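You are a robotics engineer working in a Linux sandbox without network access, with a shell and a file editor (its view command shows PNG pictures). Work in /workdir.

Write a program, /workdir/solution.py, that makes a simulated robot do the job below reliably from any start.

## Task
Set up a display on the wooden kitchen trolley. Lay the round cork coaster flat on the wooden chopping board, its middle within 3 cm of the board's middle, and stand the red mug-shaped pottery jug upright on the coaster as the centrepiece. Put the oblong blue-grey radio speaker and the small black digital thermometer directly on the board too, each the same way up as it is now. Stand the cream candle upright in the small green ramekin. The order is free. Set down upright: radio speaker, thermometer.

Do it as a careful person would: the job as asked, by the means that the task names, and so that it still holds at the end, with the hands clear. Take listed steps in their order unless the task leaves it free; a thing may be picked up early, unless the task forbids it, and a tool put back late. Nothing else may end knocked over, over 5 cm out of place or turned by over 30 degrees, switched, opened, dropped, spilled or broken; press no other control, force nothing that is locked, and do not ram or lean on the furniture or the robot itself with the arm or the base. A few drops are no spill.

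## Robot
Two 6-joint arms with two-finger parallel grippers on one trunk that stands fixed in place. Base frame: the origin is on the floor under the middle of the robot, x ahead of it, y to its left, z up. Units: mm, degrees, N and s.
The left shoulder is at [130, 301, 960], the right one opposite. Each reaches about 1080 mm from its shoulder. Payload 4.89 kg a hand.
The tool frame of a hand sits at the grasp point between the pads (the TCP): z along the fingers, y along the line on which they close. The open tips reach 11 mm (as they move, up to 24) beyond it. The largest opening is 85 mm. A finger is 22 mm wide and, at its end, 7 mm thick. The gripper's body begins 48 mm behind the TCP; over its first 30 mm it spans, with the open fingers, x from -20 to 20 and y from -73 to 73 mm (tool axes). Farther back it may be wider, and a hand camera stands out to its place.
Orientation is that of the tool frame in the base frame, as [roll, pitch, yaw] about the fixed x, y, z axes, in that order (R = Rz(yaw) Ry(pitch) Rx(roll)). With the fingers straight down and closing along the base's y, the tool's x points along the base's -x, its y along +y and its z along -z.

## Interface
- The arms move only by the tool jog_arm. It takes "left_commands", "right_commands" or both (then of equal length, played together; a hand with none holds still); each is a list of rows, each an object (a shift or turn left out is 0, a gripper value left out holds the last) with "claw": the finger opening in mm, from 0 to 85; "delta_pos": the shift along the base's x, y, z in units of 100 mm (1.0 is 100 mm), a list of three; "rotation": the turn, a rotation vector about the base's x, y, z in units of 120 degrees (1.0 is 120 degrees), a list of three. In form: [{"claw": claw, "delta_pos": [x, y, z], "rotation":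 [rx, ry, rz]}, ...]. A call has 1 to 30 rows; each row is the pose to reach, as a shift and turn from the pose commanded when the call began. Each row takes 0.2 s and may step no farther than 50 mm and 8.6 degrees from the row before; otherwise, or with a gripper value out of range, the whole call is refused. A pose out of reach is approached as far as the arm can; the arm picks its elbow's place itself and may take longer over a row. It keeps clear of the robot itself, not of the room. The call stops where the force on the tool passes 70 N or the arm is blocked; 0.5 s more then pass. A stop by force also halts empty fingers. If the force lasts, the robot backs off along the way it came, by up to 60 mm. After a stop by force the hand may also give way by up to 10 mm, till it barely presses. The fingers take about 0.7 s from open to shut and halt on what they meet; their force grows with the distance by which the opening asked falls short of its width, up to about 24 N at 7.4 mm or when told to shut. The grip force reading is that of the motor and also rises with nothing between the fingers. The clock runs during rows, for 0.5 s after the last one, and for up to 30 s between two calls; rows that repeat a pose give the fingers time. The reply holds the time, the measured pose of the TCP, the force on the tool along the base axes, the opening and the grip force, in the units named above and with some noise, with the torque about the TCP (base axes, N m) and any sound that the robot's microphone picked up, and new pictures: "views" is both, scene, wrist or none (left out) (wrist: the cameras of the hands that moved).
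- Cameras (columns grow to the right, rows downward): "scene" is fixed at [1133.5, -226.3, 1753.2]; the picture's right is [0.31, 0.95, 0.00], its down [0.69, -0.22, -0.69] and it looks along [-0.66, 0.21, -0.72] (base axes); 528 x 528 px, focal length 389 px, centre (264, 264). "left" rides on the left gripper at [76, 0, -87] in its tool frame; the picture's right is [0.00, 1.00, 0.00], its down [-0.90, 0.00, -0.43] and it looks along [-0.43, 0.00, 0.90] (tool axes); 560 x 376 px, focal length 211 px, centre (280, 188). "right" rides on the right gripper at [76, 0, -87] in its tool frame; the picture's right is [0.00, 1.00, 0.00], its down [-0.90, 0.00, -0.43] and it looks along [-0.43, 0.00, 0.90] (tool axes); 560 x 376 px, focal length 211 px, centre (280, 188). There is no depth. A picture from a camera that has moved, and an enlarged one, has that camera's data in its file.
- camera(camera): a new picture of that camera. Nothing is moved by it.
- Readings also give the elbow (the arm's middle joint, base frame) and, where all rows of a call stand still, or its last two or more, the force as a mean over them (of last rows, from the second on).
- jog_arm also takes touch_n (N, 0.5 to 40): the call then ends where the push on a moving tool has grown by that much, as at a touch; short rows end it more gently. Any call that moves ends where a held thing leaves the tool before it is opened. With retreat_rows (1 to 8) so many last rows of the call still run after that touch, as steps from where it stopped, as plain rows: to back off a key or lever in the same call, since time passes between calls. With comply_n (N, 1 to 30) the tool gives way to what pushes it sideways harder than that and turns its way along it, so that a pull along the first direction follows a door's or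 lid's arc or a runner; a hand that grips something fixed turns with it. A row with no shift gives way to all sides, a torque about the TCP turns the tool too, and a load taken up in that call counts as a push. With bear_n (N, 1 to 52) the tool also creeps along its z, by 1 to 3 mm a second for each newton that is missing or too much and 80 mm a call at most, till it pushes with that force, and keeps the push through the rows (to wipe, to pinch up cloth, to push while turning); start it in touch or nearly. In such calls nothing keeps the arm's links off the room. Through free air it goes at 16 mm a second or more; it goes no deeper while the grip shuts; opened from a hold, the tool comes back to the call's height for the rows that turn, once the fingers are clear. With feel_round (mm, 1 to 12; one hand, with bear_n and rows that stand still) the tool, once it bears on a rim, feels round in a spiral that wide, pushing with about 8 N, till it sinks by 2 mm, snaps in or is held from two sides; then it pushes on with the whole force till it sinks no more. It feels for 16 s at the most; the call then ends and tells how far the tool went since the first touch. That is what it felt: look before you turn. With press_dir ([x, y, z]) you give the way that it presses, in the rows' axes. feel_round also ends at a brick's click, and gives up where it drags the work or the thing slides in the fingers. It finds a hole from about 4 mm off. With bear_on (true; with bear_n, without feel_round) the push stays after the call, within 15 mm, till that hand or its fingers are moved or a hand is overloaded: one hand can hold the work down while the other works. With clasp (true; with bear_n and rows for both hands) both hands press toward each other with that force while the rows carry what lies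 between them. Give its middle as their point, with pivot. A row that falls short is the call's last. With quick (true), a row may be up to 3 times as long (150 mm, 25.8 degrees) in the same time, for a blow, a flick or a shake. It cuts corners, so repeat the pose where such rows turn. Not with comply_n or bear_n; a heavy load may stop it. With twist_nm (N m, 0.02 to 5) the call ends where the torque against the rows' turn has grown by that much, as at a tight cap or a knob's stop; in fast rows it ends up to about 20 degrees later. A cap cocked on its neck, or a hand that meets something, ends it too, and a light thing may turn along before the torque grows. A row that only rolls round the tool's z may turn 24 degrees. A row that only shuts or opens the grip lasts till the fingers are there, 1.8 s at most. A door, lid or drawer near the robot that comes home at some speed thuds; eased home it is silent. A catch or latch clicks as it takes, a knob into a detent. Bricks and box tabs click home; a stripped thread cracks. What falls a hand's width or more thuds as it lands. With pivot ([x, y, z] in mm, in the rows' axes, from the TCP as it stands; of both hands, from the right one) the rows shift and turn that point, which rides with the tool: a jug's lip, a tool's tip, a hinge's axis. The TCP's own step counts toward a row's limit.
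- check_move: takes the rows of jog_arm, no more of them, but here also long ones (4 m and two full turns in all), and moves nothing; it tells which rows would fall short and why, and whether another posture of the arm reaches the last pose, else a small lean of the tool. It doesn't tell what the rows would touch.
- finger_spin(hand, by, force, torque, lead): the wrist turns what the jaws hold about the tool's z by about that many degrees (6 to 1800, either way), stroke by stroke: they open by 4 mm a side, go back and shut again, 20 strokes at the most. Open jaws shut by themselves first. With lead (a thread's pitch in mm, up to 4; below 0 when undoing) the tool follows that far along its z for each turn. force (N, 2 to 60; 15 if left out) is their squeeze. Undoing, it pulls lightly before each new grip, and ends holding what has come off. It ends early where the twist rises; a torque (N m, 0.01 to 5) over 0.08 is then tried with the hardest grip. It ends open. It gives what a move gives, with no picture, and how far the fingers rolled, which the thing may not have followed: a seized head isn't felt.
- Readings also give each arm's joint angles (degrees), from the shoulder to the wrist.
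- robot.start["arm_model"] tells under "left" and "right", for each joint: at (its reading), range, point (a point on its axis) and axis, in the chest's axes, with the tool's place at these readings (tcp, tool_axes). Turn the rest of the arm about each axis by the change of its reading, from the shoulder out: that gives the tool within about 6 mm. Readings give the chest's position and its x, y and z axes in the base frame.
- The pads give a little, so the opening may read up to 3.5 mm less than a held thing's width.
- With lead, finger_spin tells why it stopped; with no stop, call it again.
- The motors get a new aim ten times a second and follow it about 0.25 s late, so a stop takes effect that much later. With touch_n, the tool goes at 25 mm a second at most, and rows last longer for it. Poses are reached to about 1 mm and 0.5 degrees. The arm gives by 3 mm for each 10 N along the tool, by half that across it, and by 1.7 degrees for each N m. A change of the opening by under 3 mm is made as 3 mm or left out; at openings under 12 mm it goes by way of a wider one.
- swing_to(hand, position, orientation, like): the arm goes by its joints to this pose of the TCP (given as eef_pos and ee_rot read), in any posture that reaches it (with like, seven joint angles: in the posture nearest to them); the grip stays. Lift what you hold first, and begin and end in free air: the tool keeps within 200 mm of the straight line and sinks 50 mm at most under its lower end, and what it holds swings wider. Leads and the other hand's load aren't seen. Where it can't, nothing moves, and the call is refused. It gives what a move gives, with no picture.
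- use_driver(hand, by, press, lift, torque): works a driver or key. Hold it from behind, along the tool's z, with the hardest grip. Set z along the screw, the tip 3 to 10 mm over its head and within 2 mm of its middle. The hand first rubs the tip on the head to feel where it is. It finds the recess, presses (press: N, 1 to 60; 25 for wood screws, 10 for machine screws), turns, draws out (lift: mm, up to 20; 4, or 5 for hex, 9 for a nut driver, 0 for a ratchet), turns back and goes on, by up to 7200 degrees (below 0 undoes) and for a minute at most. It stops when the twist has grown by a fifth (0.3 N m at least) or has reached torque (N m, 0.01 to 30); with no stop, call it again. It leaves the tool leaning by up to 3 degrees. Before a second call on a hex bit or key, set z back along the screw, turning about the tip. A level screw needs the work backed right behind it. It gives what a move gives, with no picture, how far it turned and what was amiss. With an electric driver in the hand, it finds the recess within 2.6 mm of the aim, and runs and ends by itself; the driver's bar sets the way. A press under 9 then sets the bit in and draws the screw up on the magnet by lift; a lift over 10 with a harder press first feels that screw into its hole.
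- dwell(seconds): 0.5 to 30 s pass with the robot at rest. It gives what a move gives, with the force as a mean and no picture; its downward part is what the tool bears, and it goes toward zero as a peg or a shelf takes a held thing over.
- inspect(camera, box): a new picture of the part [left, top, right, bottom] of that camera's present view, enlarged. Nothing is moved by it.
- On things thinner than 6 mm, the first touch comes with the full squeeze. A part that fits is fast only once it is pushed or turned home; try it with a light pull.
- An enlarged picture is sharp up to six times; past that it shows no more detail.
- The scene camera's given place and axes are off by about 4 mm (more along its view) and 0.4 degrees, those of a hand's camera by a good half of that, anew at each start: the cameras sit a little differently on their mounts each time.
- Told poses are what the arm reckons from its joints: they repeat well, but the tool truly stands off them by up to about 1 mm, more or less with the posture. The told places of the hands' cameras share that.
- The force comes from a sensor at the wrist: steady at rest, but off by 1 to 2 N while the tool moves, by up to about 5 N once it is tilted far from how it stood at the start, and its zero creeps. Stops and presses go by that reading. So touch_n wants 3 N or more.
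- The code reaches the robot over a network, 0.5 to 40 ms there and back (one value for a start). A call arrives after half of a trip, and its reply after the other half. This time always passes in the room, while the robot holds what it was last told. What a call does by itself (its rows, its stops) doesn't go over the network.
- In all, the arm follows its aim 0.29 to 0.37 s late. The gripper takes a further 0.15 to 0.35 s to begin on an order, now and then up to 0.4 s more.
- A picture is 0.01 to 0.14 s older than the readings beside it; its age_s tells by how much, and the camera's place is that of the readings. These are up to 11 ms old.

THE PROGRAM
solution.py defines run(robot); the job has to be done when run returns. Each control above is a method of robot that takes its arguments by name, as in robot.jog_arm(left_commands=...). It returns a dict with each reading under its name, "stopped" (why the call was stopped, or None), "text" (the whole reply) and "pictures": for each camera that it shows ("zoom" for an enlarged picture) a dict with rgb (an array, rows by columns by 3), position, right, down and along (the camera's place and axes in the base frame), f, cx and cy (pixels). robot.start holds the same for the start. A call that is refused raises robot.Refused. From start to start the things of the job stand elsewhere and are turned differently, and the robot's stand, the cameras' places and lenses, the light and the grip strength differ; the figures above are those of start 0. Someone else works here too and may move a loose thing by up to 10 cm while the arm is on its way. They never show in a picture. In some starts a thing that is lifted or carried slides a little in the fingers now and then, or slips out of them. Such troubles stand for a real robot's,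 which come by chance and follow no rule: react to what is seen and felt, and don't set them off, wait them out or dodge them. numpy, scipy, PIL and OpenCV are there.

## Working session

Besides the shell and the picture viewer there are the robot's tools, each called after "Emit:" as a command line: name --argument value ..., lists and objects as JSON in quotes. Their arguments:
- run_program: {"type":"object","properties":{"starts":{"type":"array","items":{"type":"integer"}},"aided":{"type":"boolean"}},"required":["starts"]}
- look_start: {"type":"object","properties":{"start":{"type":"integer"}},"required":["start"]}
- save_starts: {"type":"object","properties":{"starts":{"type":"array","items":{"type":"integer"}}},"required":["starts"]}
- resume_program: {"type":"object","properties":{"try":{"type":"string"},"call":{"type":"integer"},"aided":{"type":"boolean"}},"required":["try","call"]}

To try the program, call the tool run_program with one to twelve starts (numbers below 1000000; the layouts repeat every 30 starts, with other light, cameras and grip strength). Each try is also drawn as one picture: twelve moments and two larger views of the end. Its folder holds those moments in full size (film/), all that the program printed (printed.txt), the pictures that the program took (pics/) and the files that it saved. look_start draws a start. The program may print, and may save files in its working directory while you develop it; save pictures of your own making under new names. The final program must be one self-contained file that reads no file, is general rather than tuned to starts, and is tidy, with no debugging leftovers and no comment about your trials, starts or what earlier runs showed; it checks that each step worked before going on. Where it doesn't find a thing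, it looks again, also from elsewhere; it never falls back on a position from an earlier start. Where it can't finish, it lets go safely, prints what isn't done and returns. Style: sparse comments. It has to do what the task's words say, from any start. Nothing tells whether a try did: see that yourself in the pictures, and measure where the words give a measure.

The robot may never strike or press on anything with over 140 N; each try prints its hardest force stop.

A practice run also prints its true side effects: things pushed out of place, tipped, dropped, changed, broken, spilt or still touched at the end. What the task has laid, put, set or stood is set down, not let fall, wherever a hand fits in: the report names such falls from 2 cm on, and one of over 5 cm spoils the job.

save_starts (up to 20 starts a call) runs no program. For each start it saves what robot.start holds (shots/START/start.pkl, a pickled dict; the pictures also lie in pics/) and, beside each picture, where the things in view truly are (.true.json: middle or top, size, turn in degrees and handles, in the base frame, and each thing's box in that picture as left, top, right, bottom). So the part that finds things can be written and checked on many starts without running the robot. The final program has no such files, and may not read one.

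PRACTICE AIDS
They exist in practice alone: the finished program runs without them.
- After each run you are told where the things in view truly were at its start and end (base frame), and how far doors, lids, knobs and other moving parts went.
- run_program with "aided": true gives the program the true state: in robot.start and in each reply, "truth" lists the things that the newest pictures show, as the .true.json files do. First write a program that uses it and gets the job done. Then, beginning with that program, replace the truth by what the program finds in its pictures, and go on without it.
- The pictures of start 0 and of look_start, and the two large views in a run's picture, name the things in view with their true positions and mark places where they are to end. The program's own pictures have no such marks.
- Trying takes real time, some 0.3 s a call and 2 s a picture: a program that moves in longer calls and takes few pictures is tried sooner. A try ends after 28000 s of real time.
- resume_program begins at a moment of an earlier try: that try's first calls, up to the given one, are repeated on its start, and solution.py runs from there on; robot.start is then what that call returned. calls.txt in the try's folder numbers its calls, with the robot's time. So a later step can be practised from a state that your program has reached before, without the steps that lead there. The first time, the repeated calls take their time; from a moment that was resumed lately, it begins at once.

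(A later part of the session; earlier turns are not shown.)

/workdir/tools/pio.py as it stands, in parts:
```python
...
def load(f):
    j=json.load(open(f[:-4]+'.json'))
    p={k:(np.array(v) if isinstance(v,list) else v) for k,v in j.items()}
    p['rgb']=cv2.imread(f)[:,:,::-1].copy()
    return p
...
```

```bash
cd /workdir; cat src/c_vision.py
```

```text
# ---------------------------------------------------------------- vision

class View:
    """A picture from the left hand, balanced on the wood's colour. mount is the camera's error, shared by all views."""

    def __init__(self, picture, tcp, tool, gap, mount):
        self.mount = mount
        self.origin = np.array(picture["position"], float)
        self.axes = np.column_stack([picture[k] for k in ("right", "down", "along")])
        self.f, self.centre = picture["f"], np.array([picture["cx"], picture["cy"]]) - 0.5
        rgb = picture["rgb"].astype(np.float32) / 255
        h, s, v = cv2.split(cv2.cvtColor(cv2.blur(rgb, (3, 3)), cv2.COLOR_RGB2HSV))
        wood = (h > 18) & (h < 58) & (s > 0.12) & (s < 0.55) & (v > 0.5)
        if wood.mean() > 0.03:
            rgb = rgb * (WOOD / np.median(rgb[wood], axis=0)).astype(np.float32)
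        self.rgb = cv2.GaussianBlur(rgb, (0, 0), 0.7)
        self.hsv = cv2.split(cv2.cvtColor(self.rgb, cv2.COLOR_RGB2HSV))
        self.colours = {}
        self.clear = np.ones(rgb.shape[:2], np.float32)
        for low, high in hand_boxes(gap)[:8]:
            corners = box_points(np.array(low) - 3, np.array(high) + 3, 1e3)
            corners[:, 2] = np.maximum(corners[:, 2], -60)
            cv2.fillConvexPoly(self.clear, cv2.convexHull(self.project(tcp + corners @ tool.T).astype(np.int32)), 0)

    @property
    def eye(self):
        return self.origin + self.axes @ self.mount[:3]

    def project(self, points):
        p = (points - self.eye) @ (self.axes @ Rotation.from_rotvec(self.mount[3:], degrees=True).as_matrix())
        return self.f * p[..., :2] / np.maximum(p[..., 2:], 1.0) + self.centre

    def sample(self, image, pixels):
        u = np.atleast_2d(pixels).astype(np.float32)
        values = cv2.remap(image, u.reshape(len(u), -1, 2), None, cv2.INTER_LINEAR)
        return values.reshape(u.shape[:-1] + image.shape[2:])

    def plan(self, image, z):
        """The image laid onto the level plane at z, and where that plane is in view."""
        u = self.project(FLOOR + UP * z)
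        return self.sample(image, u), self.sample(self.clear, u) > 0.99

    def sees(self, points, others=()):
        seen = self.sample(self.clear, self.project(points)) > 0.99
        for other in others:
            rise = np.linspace(0.1, 1, 8)[:, None] * np.maximum(other.top - points[:, 2], 0)
            rays = (self.eye - points) / (self.eye[2] - points[:, 2:])
            inside = other.outside(points + rise[..., None] * rays).min(0) < 3
            seen &= ~(inside & (points[:, 2] < other.top - 1))
        return seen

    def colour(self, name):
        """How much each pixel looks like the named thing, from 0 to 1."""
        if name not in self.colours:
            h, s, v = self.hsv

            def hue(middle, full, none):
                return ramp(np.abs(wrap(h - middle)), none, full)

            rules = {
                "jug": lambda: hue(4, 12, 18) * ramp(s, 0.35, 0.5) * ramp(v, 0.02, 0.05),
                "ramekin": lambda: hue(120, 45, 62) * ramp(s, 0.1, 0.17) * ramp(v, 0.04, 0.08),
                "speaker": lambda: (np.maximum(hue(200, 35, 65), ramp(s, 0.14, 0.08)) * ramp(s, 0.4, 0.3)
                                    * ramp(v, 0.22, 0.36) * ramp(v, 0.75, 0.65)),
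                "thermometer": lambda: ramp(v, 0.44, 0.36) * ramp(s * v, 0.1, 0.06),
                "candle": lambda: ramp(s, 0.28, 0.17) * ramp(v, 0.55, 0.7),
                "coaster": lambda: hue(35, 6, 12) * ramp(s, 0.3, 0.4) * ramp(s, 0.68, 0.58) * ramp(v, 0.4, 0.55),
                "tin": lambda: hue(300, 35, 45) * ramp(s, 0.25, 0.4) * ramp(v, 0.1, 0.2),
                "onion": lambda: hue(30, 7, 11) * ramp(s, 0.52, 0.6) * ramp(v, 0.5, 0.65),
                "wood": lambda: hue(37, 15, 25) * ramp(s, 0.08, 0.16) * ramp(v, 0.4, 0.55),
            }
            self.colours[name] = rules.get(name, rules["wood"])().astype(np.float32)
        return self.colours[name]


def mosaic(views, make):
    """The mean over the views of a plan image, where make(view) gives the image and its valid cells."""
    total, count = 0.0, 0.0
    for view in views:
        image, valid = make(view)
        total, count = total + image * valid, count + valid
    return total / np.maximum(count, 1), count > 0


def edge_field(view, z):
    """Edges on the plane at z as complex numbers: strength up to 1, at twice the angle of their normal."""
    image, valid = view.plan(view.rgb, z)
    gx, gy = (cv2.Sobel(image, cv2.CV_32F, *d, scale=0.125) for d in ((0, 1), (1, 0)))
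    field = (gx * gx - gy * gy).sum(2) + 2j * (gx * gy).sum(2)
    return field / (np.abs(field) + 0.03 ** 2), cv2.erode(valid.astype(np.uint8), np.ones((5, 5))) > 0


def correlate(image, kernel):
    return cv2.filter2D(image.astype(np.float32), -1, kernel.astype(np.float32), borderType=cv2.BORDER_CONSTANT)


def footprint(shape, yaw):
    """Signed distance from a footprint on a patch of the grid around it."""
    n = int((np.hypot(*shape.size[:2]) / 2 + 16) / CELL)
    axis = np.arange(-n, n + 1) * CELL
    points = np.stack(np.meshgrid(axis, axis, [0.0], indexing="ij"), -1)[:, :, 0]
    return Thing("", shape, np.zeros(3), yaw).outside(points)


def outline_votes(field, distance, inset=0.0):
    gx, gy = np.gradient(distance)
    weight = np.exp(-0.5 * ((distance + inset) / 2.0) ** 2)
    kernel = weight * np.exp(2j * np.arctan2(gy, gx)) / weight.sum()
    return correlate(field.real, kernel.real) + correlate(field.imag, kernel.imag)


def region_votes(image, distance):
    inside, around = (distance < -2) & (distance > -30), (distance > 3) & (distance < 14)
    return correlate(image, inside / inside.sum() - 0.7 * around / around.sum())


def levels(name, shape):
    """At which shares of its height a thing shows its colour; glazed walls mirror the wood."""
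    if shape.kind == "roll":
        return (0.5,)
    return {"tin": (0.85,), "onion": (0.5,), "speaker": (0.5, 0.8), "thermometer": (0.1, 0.5, 0.95),
            "candle": (0.6, 1.0)}.get(name, (1.0,))


def candidates(views, name, shape, z, allowed, count, unknown=False):
    """The likeliest places and turns of a thing with its foot at z; cells marked unknown count for nothing."""
    height = shape.size[2]
    field = np.where(unknown, 0, mosaic(views, lambda v: edge_field(v, z + height - shape.rounding))[0])

    def solid(view):
        images, valid = zip(*(view.plan(view.colour(name), z + height * k) for k in levels(name, shape)))
        return np.min(images, axis=0), np.all(valid, axis=0)

    filled = np.where(unknown, 0.8, mosaic(views, solid)[0])
    yaws = {"trolley": np.arange(-10, 11, 2), "board": np.arange(-44, 45, 2)}.get(name, np.arange(0, 180, 10))
    if shape.kind == "disc":
        yaws = [0.0]
    votes = []
    for yaw in yaws:
        distance = footprint(shape, yaw)
        vote = region_votes(filled, distance)
        if shape == SHAPES[name] and name not in ("tin", "onion"):
            weight = {"board": 0.3, "coaster": 0.3, "candle": 0.5}.get(name, 1.5)
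            vote = vote * weight + outline_votes(field, distance)
        if name == "board":
            vote += outline_votes(field, distance, GROOVE_INSET)
        votes.append(vote)
    best, which = np.where(allowed, np.max(votes, axis=0), -1), np.argmax(votes, axis=0)
    found = []
    for _ in range(count):
        cell = np.unravel_index(np.argmax(best), best.shape)
        if best[cell] > 0.08:
            found.append(Thing(name, shape, np.r_[GRID[cell], z], float(yaws[which[cell]]), float(best[cell])))
        best[np.linalg.norm(GRID - GRID[cell], axis=-1) < 20] = -1
    return found


def trace(view, corners):
    """Even points along a closed convex outline, with their outward normals in the picture."""
    u = view.project(corners)
    order = cv2.convexHull(u.astype(np.float32), returnPoints=False).ravel()
    order = np.r_[order, order[0]]
    steps = np.diff(u[order], axis=0)
    run = np.r_[0, np.cumsum(np.linalg.norm(steps, axis=1))]
    at = (np.arange(120) + 0.5) * run[-1] / 120
    points = np.column_stack([np.interp(at, run, corners[order, k]) for k in range(3)])
    along = steps[np.searchsorted(run, at) - 1]
    return points, along[:, ::-1] * [1, -1] / np.linalg.norm(along, axis=1, keepdims=True)


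def match_outline(view, thing, reach, others):
    """Outline points of the thing with the picture's edges within reach (mm) of them: points, normals, pixels, weights."""
    if thing.name == "board":
        corner = np.array(thing.shape.size) * [0.5, 0.5, 1] - [GROOVE_INSET, GROOVE_INSET, 0]
        points, normals = trace(view, thing.world(corner * [[1, 1, 1], [1, -1, 1], [-1, -1, 1], [-1, 1, 1]]))
    else:
        points, normals = trace(view, thing.points())
    seen = view.sees(points, others)
    points, normals = points[seen], normals[seen]
    if not len(points):
        return points, normals, normals, np.zeros(0)
    start = view.project(points)
    span = max(2.0, reach * view.f / np.linalg.norm(thing.foot + UP * thing.shape.size[2] - view.eye))
    offsets = np.arange(-span - 2, span + 2.01, 0.25)
    line = start[:, None] + offsets[:, None] * normals[:, None]
    across = (normals[:, ::-1] * [1, -1])[:, None]
    profile = np.mean([view.sample(view.rgb, line + k * across) for k in (-2, 0, 2)], axis=0)
    if thing.name == "board":
        grey = profile.mean(2)
        strength = np.maximum(np.minimum(grey[:, :-16], grey[:, 16:]) - grey[:, 8:-8], 0) * 2
    else:
        strength = np.linalg.norm(profile[:, 12:-4] - profile[:, 4:-12], axis=2)
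        colour = view.sample(view.colour(thing.name), line)
        strength *= 0.5 + 0.3 * colour[:, :-16] + 0.2 * (colour[:, :-16] - colour[:, 16:])
    offsets = offsets[8:-8]
    best = np.argmax(strength * np.exp(-0.5 * (offsets / span) ** 2), axis=1)
    weights = ramp(strength[np.arange(len(best)), best], 0.008, 0.04)
    return points, normals, start + offsets[best, None] * normals, weights


def misses(view, match, points):
    """By how many mm the points lie off their matched edges."""
    _, normals, pixels, _ = match
    return ((view.project(points) - pixels) * normals).sum(1) * np.linalg.norm(points - view.eye, axis=1) / view.f


def fit(views, thing, others=(), reaches=(12, 9, 6, 4, 2.5, 2.5), calibrate=False):
    """Move a thing till its outline lies on the pictures' edges; its score is the share of the outline that does."""
    mount = views[0].mount
    for reach in reaches:
        matches = [match_outline(view, thing, reach, others) for view in views]
        weights = np.concatenate([m[3] for m in matches])
        if len(weights) < 40:
            return replace(thing, score=0.0)
        local = [thing.local(m[0]) for m in matches]
        spin = float(thing.shape.kind != "disc")

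        def errors(x):
            if calibrate:
                mount[:] = x[3:]
            moved = thing.shifted(x[:3] * [1, 1, spin])
            return np.concatenate([misses(v, m, moved.world(p)) for v, m, p in zip(views, matches, local)])

        def cost(x):
            e = errors(x)
            soft = e * np.sqrt(weights / (1 + (e / (0.35 * reach)) ** 2) ** 0.75)
            return np.r_[soft, x[:3] * 0.1, x[3:] / np.array([1, 1, 1, 0.12, 0.12, 0.12])[:len(x) - 3]]

        x = least_squares(cost, np.r_[0.0, 0.0, 0.0, mount if calibrate else []], max_nfev=12).x
        score = float(np.mean(weights * ramp(np.abs(errors(x)), 2.5, 1.2)))
        thing = replace(thing.shifted(x[:3] * [1, 1, spin]), score=score)
    return thing


def colour_share(views, thing, others):
    """How well the thing's colour fills its outline, less half of how well it fills a band around it."""
    inner, outer = [], []
    middle = thing.foot + UP * thing.shape.size[2] * 0.7
    core = thing.world(ring(0.35, levels(thing.name, thing.shape)[0], 120) * thing.shape.size)
    for view in views:
        points, normals = trace(view, thing.points())
        image = view.colour(thing.name)
        body = np.vstack([middle + k * (points - middle) for k in (0.3, 0.85)] + [core])
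        inner += list(view.sample(image, view.project(body))[view.sees(body, others)])
        band = view.project(points) + normals * 7 * view.f / np.linalg.norm(middle - view.eye)
        outer += list(view.sample(image, band)[view.sees(points, others)])
    return np.mean(inner) - 0.5 * np.mean(outer) if len(outer) >= 40 and inner else 0.0


def handle_bearing(views, jug):
    votes = np.zeros(120)
    for view in views:
        hull = cv2.convexHull(view.project(jug.points()).astype(np.float32))
        image = view.colour("jug") - 0.4
        image = cv2.fillConvexPoly(image * view.clear, hull.astype(np.int32), 0)
        image = cv2.polylines(image, [hull.astype(np.int32)], True, 0, 5)
        u = view.project(np.array([replace(jug, yaw=3.0 * k).world(HANDLE) for k in range(120)]))
        votes += view.sample(image, u).sum(1)
    return 3.0 * float(np.argmax(votes + np.roll(votes, 1) + np.roll(votes, -1)))


class Scene:
    """What is known of the trolley and the things on it."""

    def __init__(self):
        self.things = {}

    def __getitem__(self, name):
        return self.things[name]

    def others(self, *names):
        return [part for name, thing in self.things.items() if name not in names + ("trolley",) for part in thing.parts()]

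    def support(self, name, place):
        """The height at which the named thing rests at this place."""
        base = {"jug": "coaster", "candle": "ramekin"}.get(name)
        if base in self.things and apart(self[base].foot, place) < 28:
            return self[base].foot[2] + (RAMEKIN_FLOOR if base == "ramekin" else self[base].shape.size[2])
        return self["board"].top if self["board"].outside(np.r_[place[:2], 0]) < 0 else TOP

    def find_furniture(self, views):
        everywhere = np.ones(GRID.shape[:2], bool)
        for name in ("board", "trolley"):
            above = [self["board"]] if name == "trolley" else []
            hidden = above[0].outside(FLOOR) < 10 if above else False
            guesses = candidates(views, name, SHAPES[name], TOP, everywhere, 2, hidden)
            fits = [fit(views, guess, above) for guess in guesses]
            best = max(fits, key=lambda thing: thing.score, default=None)
            if best is None or best.score < 0.3:
                return False
            self.things[name] = fit(views, best, above, calibrate=name == "board")
        return True

    def find_clutter(self, views):
        for name in ("tin", "onion"):
            for thing in candidates(views, name, SHAPES[name], TOP, self.free_cells(name), 1):
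                if thing.score > 0.2:
                    self.things[name] = thing

    def free_cells(self, name):
        free = (self["trolley"].outside(FLOOR) < 0) | (self["board"].outside(FLOOR) < 0)
        shared = {"jug": ("coaster",), "coaster": ("jug",), "candle": ("ramekin",), "ramekin": ("candle",)}
        for other in self.others(name, "board", "onion", *shared.get(name, ())):
            free &= other.outside(FLOOR) > 4
        return free

    def judge(self, views, guess):
        others = self.others(guess.name)
        thing = fit(views, guess, others)
        z = self.support(thing.name, thing.foot)
        if abs(z - thing.foot[2]) > 1:
            thing = fit(views, replace(thing, foot=np.r_[thing.foot[:2], z]), others)
        borne = min(self[base].outside(thing.foot) for base in ("trolley", "board")) < 2
        return replace(thing, score=thing.score * max(colour_share(views, thing, others), 0) * borne)

    def search(self, views, name, shapes=None):
        """The best match for the named thing in these views, or None."""
        free, on_board = self.free_cells(name), self["board"].outside(FLOOR) < 0
        guesses = [self[name]] if name in self.things else []
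        for shape in shapes or [SHAPES[name]]:
            guesses += candidates(views, name, shape, TOP, free & ~on_board, 3)
            guesses += candidates(views, name, shape, self["board"].top, free & on_board, 2)
        best = max((self.judge(views, guess) for guess in guesses), key=lambda thing: thing.score, default=None)
        if best and name == "jug" and best.upright:
            best.yaw = handle_bearing(views, best)
        return best
```

```bash
cd /workdir; cat tools/base.py tools/e3.py tools/e4.py tools/e6.py tools/t2.py tools/t1.py tools/data.py
```

```text
import numpy as np, cv2, pickle
from scipy.spatial.transform import Rotation as Rot

def down(az, lean=0.0):
    """tool down; tool x (camera side) points to azimuth az"""
    a=np.radians(az); x=np.array([np.cos(a),np.sin(a),0]); z=np.array([0,0,-1.0]); y=np.cross(z,x)
    R=np.column_stack([x,y,z])
    return R@Rot.from_rotvec([0,np.radians(lean),0]).as_matrix()

class Arm:
    def __init__(s,robot,name,st):
        s.r=robot; s.n=name; s.st=st; s.claw=85
    @property
    def pos(s): return np.array(s.st[0][s.n+'_eef_pos'],float)
    @property
    def R(s): return Rot.from_euler('xyz',s.st[0][s.n+'_ee_rot'],degrees=True).as_matrix()
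    def rd(s,k): return s.st[0][s.n+'_'+k]
    def rows(s,p,R,claw,step,turn):
        d=np.array(p,float)-s.pos
        rv=np.zeros(3) if R is None else Rot.from_matrix(R@s.R.T).as_rotvec(degrees=True)
        n=int(max(1,np.ceil(np.linalg.norm(d)/step),np.ceil(np.linalg.norm(rv)/turn)))
        return [dict(claw=float(s.claw if claw is None else claw),delta_pos=list(map(float,d*(i+1)/n/100)),rotation=list(map(float,rv*(i+1)/n/120))) for i in range(n)]
    def go(s,p,R=None,claw=None,step=40,turn=8,hold=0,**kw):
        while True:
            rows=s.rows(p,R,claw,step,turn)
            last=len(rows)+hold<=30
            rows=rows+[rows[-1]]*hold if last else rows[:25]
            s.st[0]=s.r.jog_arm(**{s.n+'_commands':rows},**kw)
            if last or s.st[0]['stopped']: break
        if claw is not None: s.claw=claw
        return s.st[0]
    def show(s,tag=''):
        print(tag,s.n,s.rd('eef_pos'),s.rd('ee_rot'),'F',s.rd('wrist_force'),'gap',s.rd('finger_gap'),s.rd('gripper_force'),s.rd('joint angles'),s.st[0]['stopped'])
def proj(pic,P):
    d=np.asarray(P,float)-pic['position']; z=d@pic['along']
    return np.stack([pic['cx']+pic['f']*(d@pic['right'])/z,pic['cy']+pic['f']*(d@pic['down'])/z],-1)
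def zoom(robot,cam,pic,P,rad):
    u=proj(pic,P); r=rad*pic['f']/((np.array(P)-pic['position'])@pic['along'])
    h,w=pic['rgb'].shape[:2]
    return robot.inspect(camera=cam,box=[int(max(0,u[0]-r)),int(max(0,u[1]-r)),int(min(w,u[0]+r)),int(min(h,u[1]+r))])
def truth(r,name):
    for t in r.get('truth',[]) if isinstance(r.get('truth'),list) else r['truth']['things']:
        if name in t['name']: return t
def tip(g):
    y=37-(85.3-g)/2
    return 11+np.sqrt(57.5**2-y*y)-44
def side(az,tilt,cam=1):
    a,t=np.radians(az),np.radians(tilt)
    z=np.array([np.cos(a)*np.cos(t),np.sin(a)*np.cos(t),-np.sin(t)]); x=cam*np.array([-np.sin(a),np.cos(a),0])
    return np.column_stack([x,np.cross(z,x),z])
def run(robot):
    st=[robot.start]; L=Arm(robot,'left',st); Rr=Arm(robot,'right',st)
    sc=robot.start['pictures']['scene']
    Rr.go([450,-400,1200])
    r=L.go([600,280,1230],down(180,0),views='wrist'); b=truth(r,'board'); 
    r=L.go([815,80,1030],down(180,0),views='wrist'); L.show()
    c=np.array(truth(r,'coaster')['centre']); print(c)
    L.go([c[0],c[1]+15,935],down(90,0),claw=20); L.show()
    L.go([c[0],c[1]+15,915],touch_n=3); L.show('touch')
    L.go(L.pos,bear_n=6,hold=4); L.show('bear')
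    p=L.pos
    r=L.go([p[0],40+15,p[2]],step=4,bear_n=6,views='wrist'); L.show('drag'); print(truth(r,'coaster'))
    r=L.go(L.pos+[0,0,100],claw=85,views='wrist'); print(truth(r,'coaster'))
    c=np.array(truth(r,'coaster')['centre'])
    L.go([600,350,1200],down(180))
    R=side(72,0,1); c[2]=903.5
    Rr.go(c-R[:,2]*200+[-100,0,150],R); Rr.show()
    Rr.go(c-R[:,2]*130,R,claw=24); Rr.show()
    Rr.go(c-R[:,2]*(50-22+24),R,touch_n=4); Rr.show()
    Rr.go(Rr.pos,claw=0,hold=2,views='wrist'); Rr.show()
    zoom(robot,'scene',sc,c,120)
    r=Rr.go(Rr.pos+[0,0,45],step=15,views='wrist'); Rr.show(); print(truth(r,'coaster'))
    bc=np.array(b['centre']); 
    R2=side(72,8,1)
    far=np.array([bc[0],bc[1]-137+72,918]); tcp=far-R2[:,2]*(78+24)+[0,0,2.5]
    Rr.go(tcp+[0,-20,25],R2,step=25); Rr.show()
    Rr.go(tcp+[0,0,8],R2,step=25); Rr.show()
    r=Rr.go(tcp+[0,0,-6],R2,touch_n=3,views='wrist'); Rr.show(); print(tcp,truth(r,'coaster'))
    zoom(robot,'scene',sc,tcp,120)
    r=Rr.go(Rr.pos,claw=16,hold=2,views='wrist'); Rr.show(); print(truth(r,'coaster'))
    zoom(robot,'scene',sc,tcp,120)
    r=Rr.go(Rr.pos-R2[:,2]*60,step=8,views='wrist'); Rr.show(); print(truth(r,'coaster'))
    c=np.array(truth(r,'coaster')['centre'])
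    Rr.go([500,-300,1100])
    u=(bc-c)[:2]; D=np.linalg.norm(u); u/=D; u=np.append(u,0); az=np.degrees(np.arctan2(u[1],u[0]))
    L.go([*(c+u*15)[:2],1000],down(az,0),claw=20); L.show()
    L.go([*(c+u*15)[:2],955]); L.show()
    L.go(L.pos-[0,0,20],touch_n=3); L.show('touch')
    L.go(L.pos,bear_n=6,hold=4); L.show('bear')
    r=L.go(L.pos+u*D,step=6,bear_n=6,views='wrist'); L.show('drag'); print(truth(r,'coaster'))
    r=L.go(L.pos+[0,0,100],claw=85,views='wrist'); print(truth(r,'coaster'))
def run(robot):
    st=[robot.start]; L=Arm(robot,'left',st); Rr=Arm(robot,'right',st); Rr.claw=0
    sc=robot.camera(camera='scene')['pictures']['scene']
    bc=np.array([559,206,918.]); az=65
    u=np.array([np.cos(np.radians(az)),np.sin(np.radians(az)),0])
    R2=side(az,28,1)
    far=bc+u*50; tcp=far-R2[:,2]*(78+24)+[0,0,2.5]
    Rr.go([770,20,975],R2,step=25); Rr.show()
    Rr.go(tcp+[0,0,8],R2,step=30); Rr.show()
    r=Rr.go(tcp+[0,0,-6],R2,touch_n=3,views='wrist'); Rr.show(); print(tcp,truth(r,'coaster'))
    T0=Rr.pos+R2[:,2]*24
    r=Rr.go(Rr.pos,claw=36,hold=2,views='wrist'); Rr.show(); print(truth(r,'coaster'))
    zoom(robot,'scene',sc,tcp,120)
    R3=side(az,50,1); dn=R3[:,1]*np.sign(-R3[2,1])
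    T=T0-u*8; T[2]=918+8
    p=T-R3[:,2]*tip(36)-dn*18
    r=Rr.go(p,R3,step=5,turn=3,views='wrist'); Rr.show(); print(truth(r,'coaster'))
    zoom(robot,'scene',sc,tcp,120)
    r=Rr.go(p-u*45,R3,step=6,views='wrist'); Rr.show(); print(truth(r,'coaster'))
    zoom(robot,'scene',sc,tcp,120)
    r=Rr.go(Rr.pos+[0,0,100],views='wrist'); Rr.show(); print(truth(r,'coaster'))
import json
LOG=[]
def snap(robot,tag,box=(140,20,420,208),cam='left'):
    r=robot.inspect(camera=cam,box=list(box)); p=r['pictures']['zoom']
    n=len(LOG); cv2.imwrite(f'v{n:02d}_{tag}.png',p['rgb'][:,:,::-1])
    d={k:(v.tolist() if hasattr(v,'tolist') else v) for k,v in p.items() if k!='rgb'}
    d['truth']=r.get('truth'); d['tcp']=r.get('left_eef_pos'); d['rot']=r.get('left_ee_rot')
    json.dump(d,open(f'v{n:02d}_{tag}.json','w')); LOG.append(tag)
    return r

def turn(L,p,az):
    a0=np.degrees(np.arctan2(L.R[1,0],L.R[0,0]))%360
    if abs(az-a0)>160: L.go((L.pos+p)/2,down((az+a0)/2))
    L.go(p,down(az),hold=1)
def run(robot):
    st=[robot.start]; L=Arm(robot,'left',st); Rr=Arm(robot,'right',st)
    Rr.go([450,-400,1200])
    T={}
    for tag,p,az in (('s0',[400,300,1300],180),('s1',[680,300,1300],180),('s2',[570,270,1300],90),('s3',[570,330,1300],270)):
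        turn(L,np.array(p),az); r=snap(robot,tag,(120,0,440,215))
        for t in r['truth']: T[t['name']]=t
    rng=np.random.default_rng(int(L.pos[0]*10+robot.start['left_eef_pos'][0]*10))
    for n,h in (('jug',100),('candle',100),('speaker',62),('thermometer',55),('ramekin',44),('coaster',5)):
        t=[t for k,t in T.items() if n in k][0]; c=np.array(t['centre'])
        az={'jug':rng.choice([135,225]),'candle':rng.uniform(90,270),'speaker':180+(t['yaw']+90)%180-90,'thermometer':180+(t['yaw']+90)%180-90,'ramekin':rng.uniform(150,270),'coaster':rng.choice([90,180])}[n]
        turn(L,np.array([c[0],c[1],1075 if n!='coaster' else 1050]),az)
        snap(robot,n,(130,60,430,262))
import sys; sys.path.insert(0,'/workdir/tools')
from t1 import *
from collections import defaultdict
def tr(T,k):
    t=T[k]; c=np.array(t['centre']); c[2]=t['foot_top_z'][0]
    if k=='jug': c-=21*heading(t['yaw'])
    return Thing(k,SHAPES[k],c,t['yaw'])
if __name__=='__main__':
  E=defaultdict(list)
  def rec(k,tag,f,t0):
    g=tr(T,k)
    E[k,tag].append([*(f.foot-g.foot)[:2],wrap(f.yaw-g.yaw,360 if k=='jug' else 180) if k in('jug','speaker','thermometer') else 0,f.score,time.time()-t0] if f else [99,99,0,0,0])
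  for d in DIRS:
    P,T=run(d); mount=np.zeros(6); V=mk(P,mount); S=[V[k] for k in('s0','s1','s2','s3')]
    W=Scene(); W.find_furniture(S); Tr=W['trolley']
    print(d[-2:],Tr.foot[:2],'%.1f %.2f'%(Tr.yaw,Tr.score),end=' ; ')
    names=('jug','ramekin','speaker','candle','thermometer','coaster')
    for k in names:
        t0=time.time(); f=W.search(S,k); rec(k,'S',f,t0); W.things[k]=f
    W.find_clutter(S)
    for k in('tin','onion'): rec(k,'S',W.things.get(k),time.time())
    for k in names:
        t0=time.time(); f=W.search([V[k]],k); rec(k,'C',f,t0)
  print(); np.set_printoptions(precision=2)
  for k,v in E.items():
    v=np.array(v); print(k,'mean',v[:,:3].mean(0),'max',np.abs(v[:,:3]).max(0),'score',np.sort(v[:,3])[[0,1,6]],'t %.1f'%v[:,4].max())
import sys,time; sys.path.insert(0,'/workdir/tools')
from data import *
exec(''.join(open(f).read() for f in sorted(glob.glob('/workdir/src/[a-c]_*.py'))))
np.set_printoptions(precision=1,suppress=True,linewidth=170)
def mk(P,mount):
    o={}
    for k,p in P.items():
        R=np.column_stack([p['right'],p['down'],p['along']])@np.array([[0,1,0],[-.9026,0,-.4305],[-.4305,0,.9026]])
        o[k]=View(p,p['position']-R@[76,0,-87],R,85,mount)
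    return o
if __name__=='__main__':
  for d in DIRS:
    P,T=run(d); mount=np.zeros(6); V=mk(P,mount); S=[V[k] for k in('s0','s1','s2','s3')]
    t0=time.time()
    al=np.ones(GRID.shape[:2],bool)
    b=candidates(S,'board',SHAPES['board'],TOP,al,2); t1=time.time()
    B=fit(S,b[0],calibrate=True); t2=time.time()
    t=candidates(S,'trolley',SHAPES['trolley'],TOP,al,2); Tr=fit(S,t[0])
    print(d[-2:],'%.2f %.2f'%(b[0].score,b[1].score),B.foot[:2]-T['board']['centre'][:2],'%.1f %.2f'%(wrap(B.yaw-T['board']['yaw'],180),B.score),mount[:3],mount[3:]*10,'| %.2f %.2f'%(t[0].score,t[1].score),Tr.foot,'%.1f %.2f'%(Tr.yaw,Tr.score),'%.1f %.1f'%(t1-t0,t2-t1))
import glob,json,cv2,numpy as np
from pio import load
KEY={'jug':'pottery jug','candle':'candle','speaker':'radio speaker','thermometer':'room thermometer','ramekin':'ramekin','coaster':'cork coaster','board':'chopping board','tin':'sachet tin','onion':'onion'}
def run(d):
    P={};T={}
    for f in sorted(glob.glob(d+'/v*.png')):
        j=json.load(open(f[:-4]+'.json')); p={k:np.array(j[k]) for k in('position','right','down','along')}; p.update({k:j[k] for k in('f','cx','cy')})
        p['rgb']=cv2.imread(f)[:,:,::-1].copy(); p['tcp']=j['tcp']; p['rot']=j['rot']
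        P[f.split('_')[-1][:-4]]=p
        for t in j['truth'] or []:
            for k,n in KEY.items():
                if t['name']==n: T[k]=t
    return P,T
DIRS=sorted(glob.glob('/workdir/runs/008_*'))
```

View /workdir/start0/pics/000_scene.png

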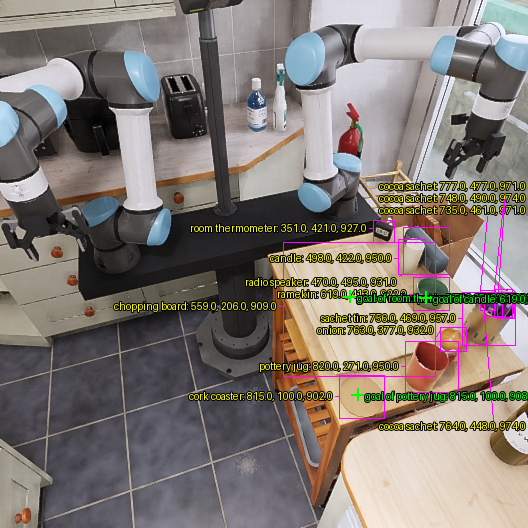

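```bash
cd /workdir; ls runs/008_start31 runs/005_start6; cat runs/004_start6/printed.txt | head -40; echo; cat runs/006_start6/printed.txt | head -40; cat tools/tile.py; python3 - <<'E'
import json,glob
j=json.load(open('runs/008_start31/v00_s0.json'))
for t in j['truth']: print(t)
E
```

```text
runs/005_start6:
calls.txt
film
film.png
pics
printed.txt
solution.py

runs/008_start31:
calls.txt
film
film.png
pics
printed.txt
solution.py
v00_s0.json
v00_s0.png
v01_s1.json
v01_s1.png
v02_s2.json
v02_s2.png
v03_s3.json
v03_s3.png
v04_jug.json
v04_jug.png
v05_candle.json
v05_candle.png
v06_speaker.json
v06_speaker.png
v07_thermometer.json
v07_thermometer.png
v08_ramekin.json
v08_ramekin.png
v09_coaster.json
v09_coaster.png
 left [814.3, 79.9, 1029.5] [179.9, -0.1, -180.0] F [0.2, 0.1, 0.2] gap 85.3 0.1 [15.0, 50.3, 0.0, 33.8, 84.0, 90.1, 15.0] None
[815. 100. 902.]
 left [815.7, 114.7, 940.6] [179.8, 0.2, -180.0] F [0.1, 0.5, -0.4] gap 20.3 0.0 [12.6, 48.1, 0.0, 51.0, 99.2, 90.2, 12.6] None
touch left [815.4, 115.3, 928.8] [179.9, 0.1, -180.0] F [0.9, -0.8, 1.5] gap 20.3 0.3 [12.5, 48.4, 0.0, 52.1, 100.6, 90.1, 12.5] stopped in row 1 (left hand): the force on the tool changed by as much as was asked; the commanded pose now lies on the row's line, as far along as the tool got
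drag left [815.4, 70.9, 928.8] [179.7, 0.2, 179.9] F [-0.3, 1.6, 4.1] gap 20.3 0.0 [15.6, 51.6, 0.0, 46.3, 98.0, 90.3, 15.6] None
{'name': 'cork coaster', 'centre': [816.0, 69.0, 902.0], 'size': [100.0, 100.0, 5.0], 'yaw': 0.0, 'tilt': 0, 'foot_top_z': [900.0, 905.0]}
clock: 9.5
left_eef_pos: [815.4, 70.9, 928.8]
left_ee_rot: [179.7, 0.2, 179.9]
left_wrist_force: [-0.3, 1.6, 4.1]
left_wrist_torque: [0.13, 0.0, -0.03]
left_finger_gap: 20.3
left_gripper_force: 0.0
le
{'name': 'cork coaster', 'centre': [815.0, 69.0, 902.0], 'size': [100.0, 100.0, 5.0], 'yaw': 0.0, 'tilt': 0, 'foot_top_z': [900.0, 905.0]}
1 90 [90. -0.  0.] right hand would fall short: row 1 (row 1: the arm can't take that pose from this posture; short by 6.0 mm and 1.0 degrees; another posture of the arm reaches the last pose)
1 75 [ 89. -12. -12.] every row is in reach
1 60 [ 88. -24. -24.] every row is in reach
-1 90 [   0.  127. -127.] every row is in reach
-1 75 [ -16. -119.  119.] every row is in reach
-1 60 [ -30. -110.  110.] every row is in reach
 right [715.5, -131.6, 1052.3] [90.1, -0.1, 179.9] F [-0.3, 2.0, -2.5] gap 85.3 0.1 [-7.7, 39.9, 0.0, 69.9, 20.5, 7.6, -89.2] None
 right [814.7, -60.1, 902.0] [90.1, -0.1, -179.6] F [-0.6, 3.2, -3.0] gap 29.9 0.1 [-1.2, 63.9, 0.0, 47.7, 25.9, 1.6, -85.6] None

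 right [769.6, 19.5, 975.4] [118.0, -0.1, 154.7] F [-0.1, 3.1, -1.9] gap 4.9 40.1 [10.1, 42.7, 0.0, 88.2, 178.4, 43.9, 56.6] None
 right [542.2, 170.1, 976.6] [117.9, 0.0, 155.1] F [-0.2, 2.6, -1.5] gap 4.9 40.0 [31.4, 34.5, 0.0, 106.5, 198.6, 60.7, 72.7] None
 right [541.9, 170.0, 966.9] [117.9, 0.0, 155.1] F [0.0, 2.7, -0.7] gap 4.9 39.9 [31.4, 35.5, 0.0, 106.7, 199.8, 60.7, 72.7] stopped in row 1 (right hand): the force on the tool changed by as much as was asked; the commanded pose now lies on the row's line, as far along as the tool got
[542.06963584 169.6927169  968.3860994 ] {'name': 'cork coaster', 'centre': [561.0, 213.0, 943.0], 'size': [100.0, 100.0, 5.0], 'yaw': -9.0, 'tilt': 27, 'foot_top_z': [911.0, 974.0]}
 right [541.9, 170.0, 967.4] [117.9, 0.0, 155.1] F [-0.1, 2.6, -1.6] gap 36.0 0.0 [31.4, 35.5, 0.0, 106.7, 199.7, 60.6, 72.7] None
{'name': 'cork coaster', 'centre': [560.0, 210.0, 936.0], 'size': [100.0, 100.0, 5.0], 'yaw': -8.0, 'tilt': 18, 'foot_top_z': [913.0, 958.0]}
 right [547.1, 180.8, 955.1] [140.2, 0.1, 155.3] F [-0.6, 2.0, -0.7] gap 36.0 0.1 [35.1, 31.2, 0.0, 96.8, 163.7, 71.3, 65.8] None
{'name': 'cork coaster', 'centre': [563.0, 217.0, 930.0], 'size': [100.0, 100.0, 5.0], 'yaw': -7.0, 'tilt': 12, 'foot_top_z': [916.0, 945.0]}
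 right [528.2, 141.0, 955.8] [140.1, 0.2, 154.8] F [-0.1, 2.3, -0.5] gap 36.0 0.0 [33.0, 26.4, 0.0, 104.6, 166.5, 70.4, 64.5] None
{'name': 'cork coaster', 'centre': [562.0, 215.0, 920.0], 'size': [100.0, 100.0, 5.0], 'yaw': -7.0, 'tilt': 0, 'foot_top_z': [918.0, 923.0]}
 right [527.7, 140.8, 1055.8] [140.2, 0.1, 154.8] F [-0.6, 2.5, -1.1] gap 36.0 0.2 [33.0, 18.6, 0.0, 98.6, 152.5, 70.4, 64.5] None
{'name': 'cork coaster', 'centre': [562.0, 215.0, 920.0], 'size': [100.0, 100.0, 5.0], 'yaw': -7.0, 'tilt': 0, 'foot_top_z': [918.0, 923.0]}
import sys,cv2,numpy as np
cols=int(sys.argv[2]); ims=[cv2.imread(f) for f in sys.argv[3:]]
h=max(i.shape[0] for i in ims); w=max(i.shape[1] for i in ims)
out=np.zeros((h*((len(ims)+cols-1)//cols),w*cols,3),np.uint8)
for k,i in enumerate(ims):
    y,x=k//cols*h,k%cols*w
    out[y:y+i.shape[0],x:x+i.shape[1]]=i
    cv2.putText(out,sys.argv[3+k].split('/')[-1][:-4],(x+4,y+16),0,0.5,(0,0,255),1)
cv2.imwrite(sys.argv[1],out)
{'name': 'cork coaster', 'centre': [765.0, 150.0, 902.0], 'size': [100.0, 100.0, 5.0], 'yaw': 0.0, 'tilt': 0, 'foot_top_z': [900.0, 905.0]}
{'name': 'chopping board', 'centre': [496.0, 202.0, 909.0], 'size': [400.0, 274.0, 18.0], 'yaw': -174.0, 'tilt': 0, 'foot_top_z': [900.0, 918.0]}
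{'name': 'pottery jug', 'centre': [770.0, 321.0, 950.0], 'size': [114.0, 72.0, 100.0], 'yaw': 90.0, 'tilt': 0, 'foot_top_z': [900.0, 1000.0], 'handles': [[770.0, 370.0, 958.0]]}
{'name': 'radio speaker', 'centre': [420.0, 545.0, 931.0], 'size': [170.0, 56.0, 62.0], 'yaw': 0.0, 'tilt': 0, 'foot_top_z': [900.0, 962.0]}
{'name': 'room thermometer', 'centre': [329.0, 404.0, 927.0], 'size': [56.0, 22.0, 55.0], 'yaw': 153.0, 'tilt': 0, 'foot_top_z': [900.0, 955.0]}
{'name': 'candle', 'centre': [417.0, 450.0, 950.0], 'size': [50.0, 50.0, 100.0], 'yaw': -33.0, 'tilt': 0, 'foot_top_z': [900.0, 1000.0]}
{'name': 'ramekin', 'centre': [583.0, 437.0, 922.0], 'size': [86.0, 82.0, 44.0], 'yaw': -31.0, 'tilt': 0, 'foot_top_z': [900.0, 944.0]}
```

```bash
cd /workdir; ls shots/0 shots/0/pics; python3 - <<'E'
import json,glob
KEY={'brd':'chopping board','cst':'cork coaster','jug':'pottery jug','can':'candle','ram':'ramekin','spk':'radio speaker','thm':'room thermometer','tin':'sachet tin','oni':'onion'}
for s in range(30):
    T={}
    for f in glob.glob(f'shots/{s}/pics/*.true.json'):
        j=json.load(open(f))
        l=j if isinstance(j,list) else j.get('things',j)
        for t in l: T[t['name']]=t
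    print(s,' '.join('%s %d,%d'%(k,*T[n]['centre'][:2])+('/%d'%T[n]['yaw'] if k in('brd','jug','spk','thm') else '') if n in T else k+' -' for k,n in KEY.items()))
E
```

```text
shots/0:
pics
start.pkl

shots/0/pics:
000_left.json
000_left.png
000_left.true.json
000_right.json
000_right.png
000_right.true.json
000_scene.json
000_scene.png
000_scene.true.json
0 brd 559,206/-2 cst 815,100 jug 820,271/90 can 498,422 ram 619,413 spk 470,495/0 thm 351,421/36 tin 756,469 oni 763,377
1 brd 496,202/-174 cst 765,150 jug 770,321/90 can 417,450 ram 583,437 spk 420,545/0 thm 329,404/153 tin 706,519 oni 713,427
2 brd 509,256/-2 cst 765,150 jug 770,321/90 can 502,463 ram 590,490 spk 349,508/50 thm 277,313/89 tin - oni -
3 brd 559,206/-2 cst 815,100 jug 820,271/90 can 520,400 ram 630,464 spk 470,495/0 thm 459,413/103 tin 756,469 oni 763,377
4 brd 523,237/179 cst 815,150 jug 811,291/69 can 505,426 ram 655,464 spk 470,545/0 thm 433,483/-179 tin 756,519 oni 763,427
5 brd 559,206/-2 cst 815,100 jug 820,271/90 can 551,406 ram 640,440 spk 470,495/0 thm 406,425/139 tin - oni -
6 brd 559,206/-2 cst 815,100 jug 816,248/93 can 471,394 ram 622,436 spk 470,495/0 thm 407,392/-105 tin 756,469 oni 763,377
7 brd 546,178/180 cst 815,100 jug 820,271/90 can 541,362 ram 626,478 spk 470,495/0 thm 409,412/-54 tin 756,469 oni 763,377
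8 brd 559,206/-2 cst 815,100 jug 820,271/90 can 508,417 ram 655,450 spk 470,495/0 thm 384,404/138 tin - oni -
9 brd 492,156/175 cst 792,106 jug 820,271/90 can 463,404 ram 618,424 spk 470,495/0 thm 341,438/-101 tin 756,469 oni 763,377
10 brd 559,206/-2 cst 815,100 jug 820,271/90 can 456,401 ram 651,413 spk 470,495/0 thm 338,459/-119 tin - oni -
11 brd 559,206/-2 cst 815,100 jug 820,271/90 can 473,418 ram 647,463 spk 470,495/0 thm 546,418/117 tin 756,469 oni -
12 brd 559,206/-2 cst 815,100 jug 820,271/90 can 543,406 ram 640,440 spk 455,494/-174 thm 416,396/83 tin 756,469 oni -
13 brd 495,187/10 cst 815,100 jug 820,271/90 can 489,417 ram 634,473 spk 470,495/0 thm 351,498/84 tin - oni -
14 brd 559,206/-2 cst 815,100 jug 820,271/90 can 460,409 ram 630,469 spk 470,495/0 thm 352,416/113 tin 756,469 oni 763,377
15 brd 490,214/179 cst 815,79 jug 804,246/11 can 490,415 ram 635,470 spk 470,495/0 thm 337,461/-110 tin - oni -
16 brd 559,256/-2 cst 815,150 jug 820,321/90 can 464,454 ram 642,471 spk 409,546/6 thm 551,454/169 tin 756,519 oni 763,427
17 brd 559,206/-2 cst 815,100 jug 820,271/90 can 519,416 ram 628,450 spk 470,495/0 thm 399,413/113 tin - oni -
18 brd 498,210/179 cst 815,150 jug 829,293/104 can 550,456 ram 648,467 spk 470,545/0 thm 390,442/-72 tin 756,519 oni 763,427
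19 brd 483,195/-4 cst 789,79 jug 820,271/90 can 450,415 ram 633,491 spk 470,495/0 thm 344,482/-74 tin 756,469 oni -
20 brd 559,256/-2 cst 815,150 jug 820,321/90 can 520,450 ram 628,519 spk 470,545/0 thm 409,455/96 tin 756,519 oni 763,427
21 brd 559,206/-2 cst 815,100 jug 820,271/90 can 410,415 ram 654,487 spk 470,495/0 thm 349,451/-91 tin 756,469 oni 763,377
22 brd 526,151/-4 cst 815,100 jug 828,229/87 can 497,402 ram 629,443 spk 470,495/0 thm 387,337/21 tin 756,469 oni 763,377
23 brd 559,206/-2 cst 815,100 jug 820,271/90 can 520,400 ram 618,433 spk 470,495/0 thm 418,423/130 tin 756,469 oni -
24 brd 490,168/6 cst 815,100 jug 820,271/90 can 490,396 ram 644,388 spk 463,478/175 thm 415,382/-169 tin 756,469 oni 763,377
25 brd 559,256/-2 cst 815,150 jug 820,321/90 can 552,475 ram 640,490 spk 403,556/177 thm 478,483/3 tin - oni -
26 brd 509,256/-2 cst 765,150 jug 770,321/90 can 402,465 ram 582,532 spk 420,545/0 thm 294,455/-45 tin 706,519 oni 713,427
27 brd 559,206/-2 cst 815,100 jug 820,271/90 can 478,403 ram 640,440 spk 499,486/-1 thm 392,417/-141 tin - oni -
28 brd 559,256/-2 cst 815,150 jug 820,321/90 can 452,447 ram 640,490 spk 479,545/1 thm 531,453/158 tin - oni -
29 brd 559,206/-2 cst 815,100 jug 820,271/90 can 520,400 ram 637,458 spk 470,495/0 thm 391,418/8 tin - oni -
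```

```bash
cd /workdir; python3 tools/tile.py out/a.png 2 runs/008_start31/v00_s0.png runs/008_start31/v01_s1.png runs/008_start31/v02_s2.png runs/008_start31/v03_s3.png runs/008_start31/v04_jug.png runs/008_start31/v08_ramekin.png
```

```text
(no output)
```

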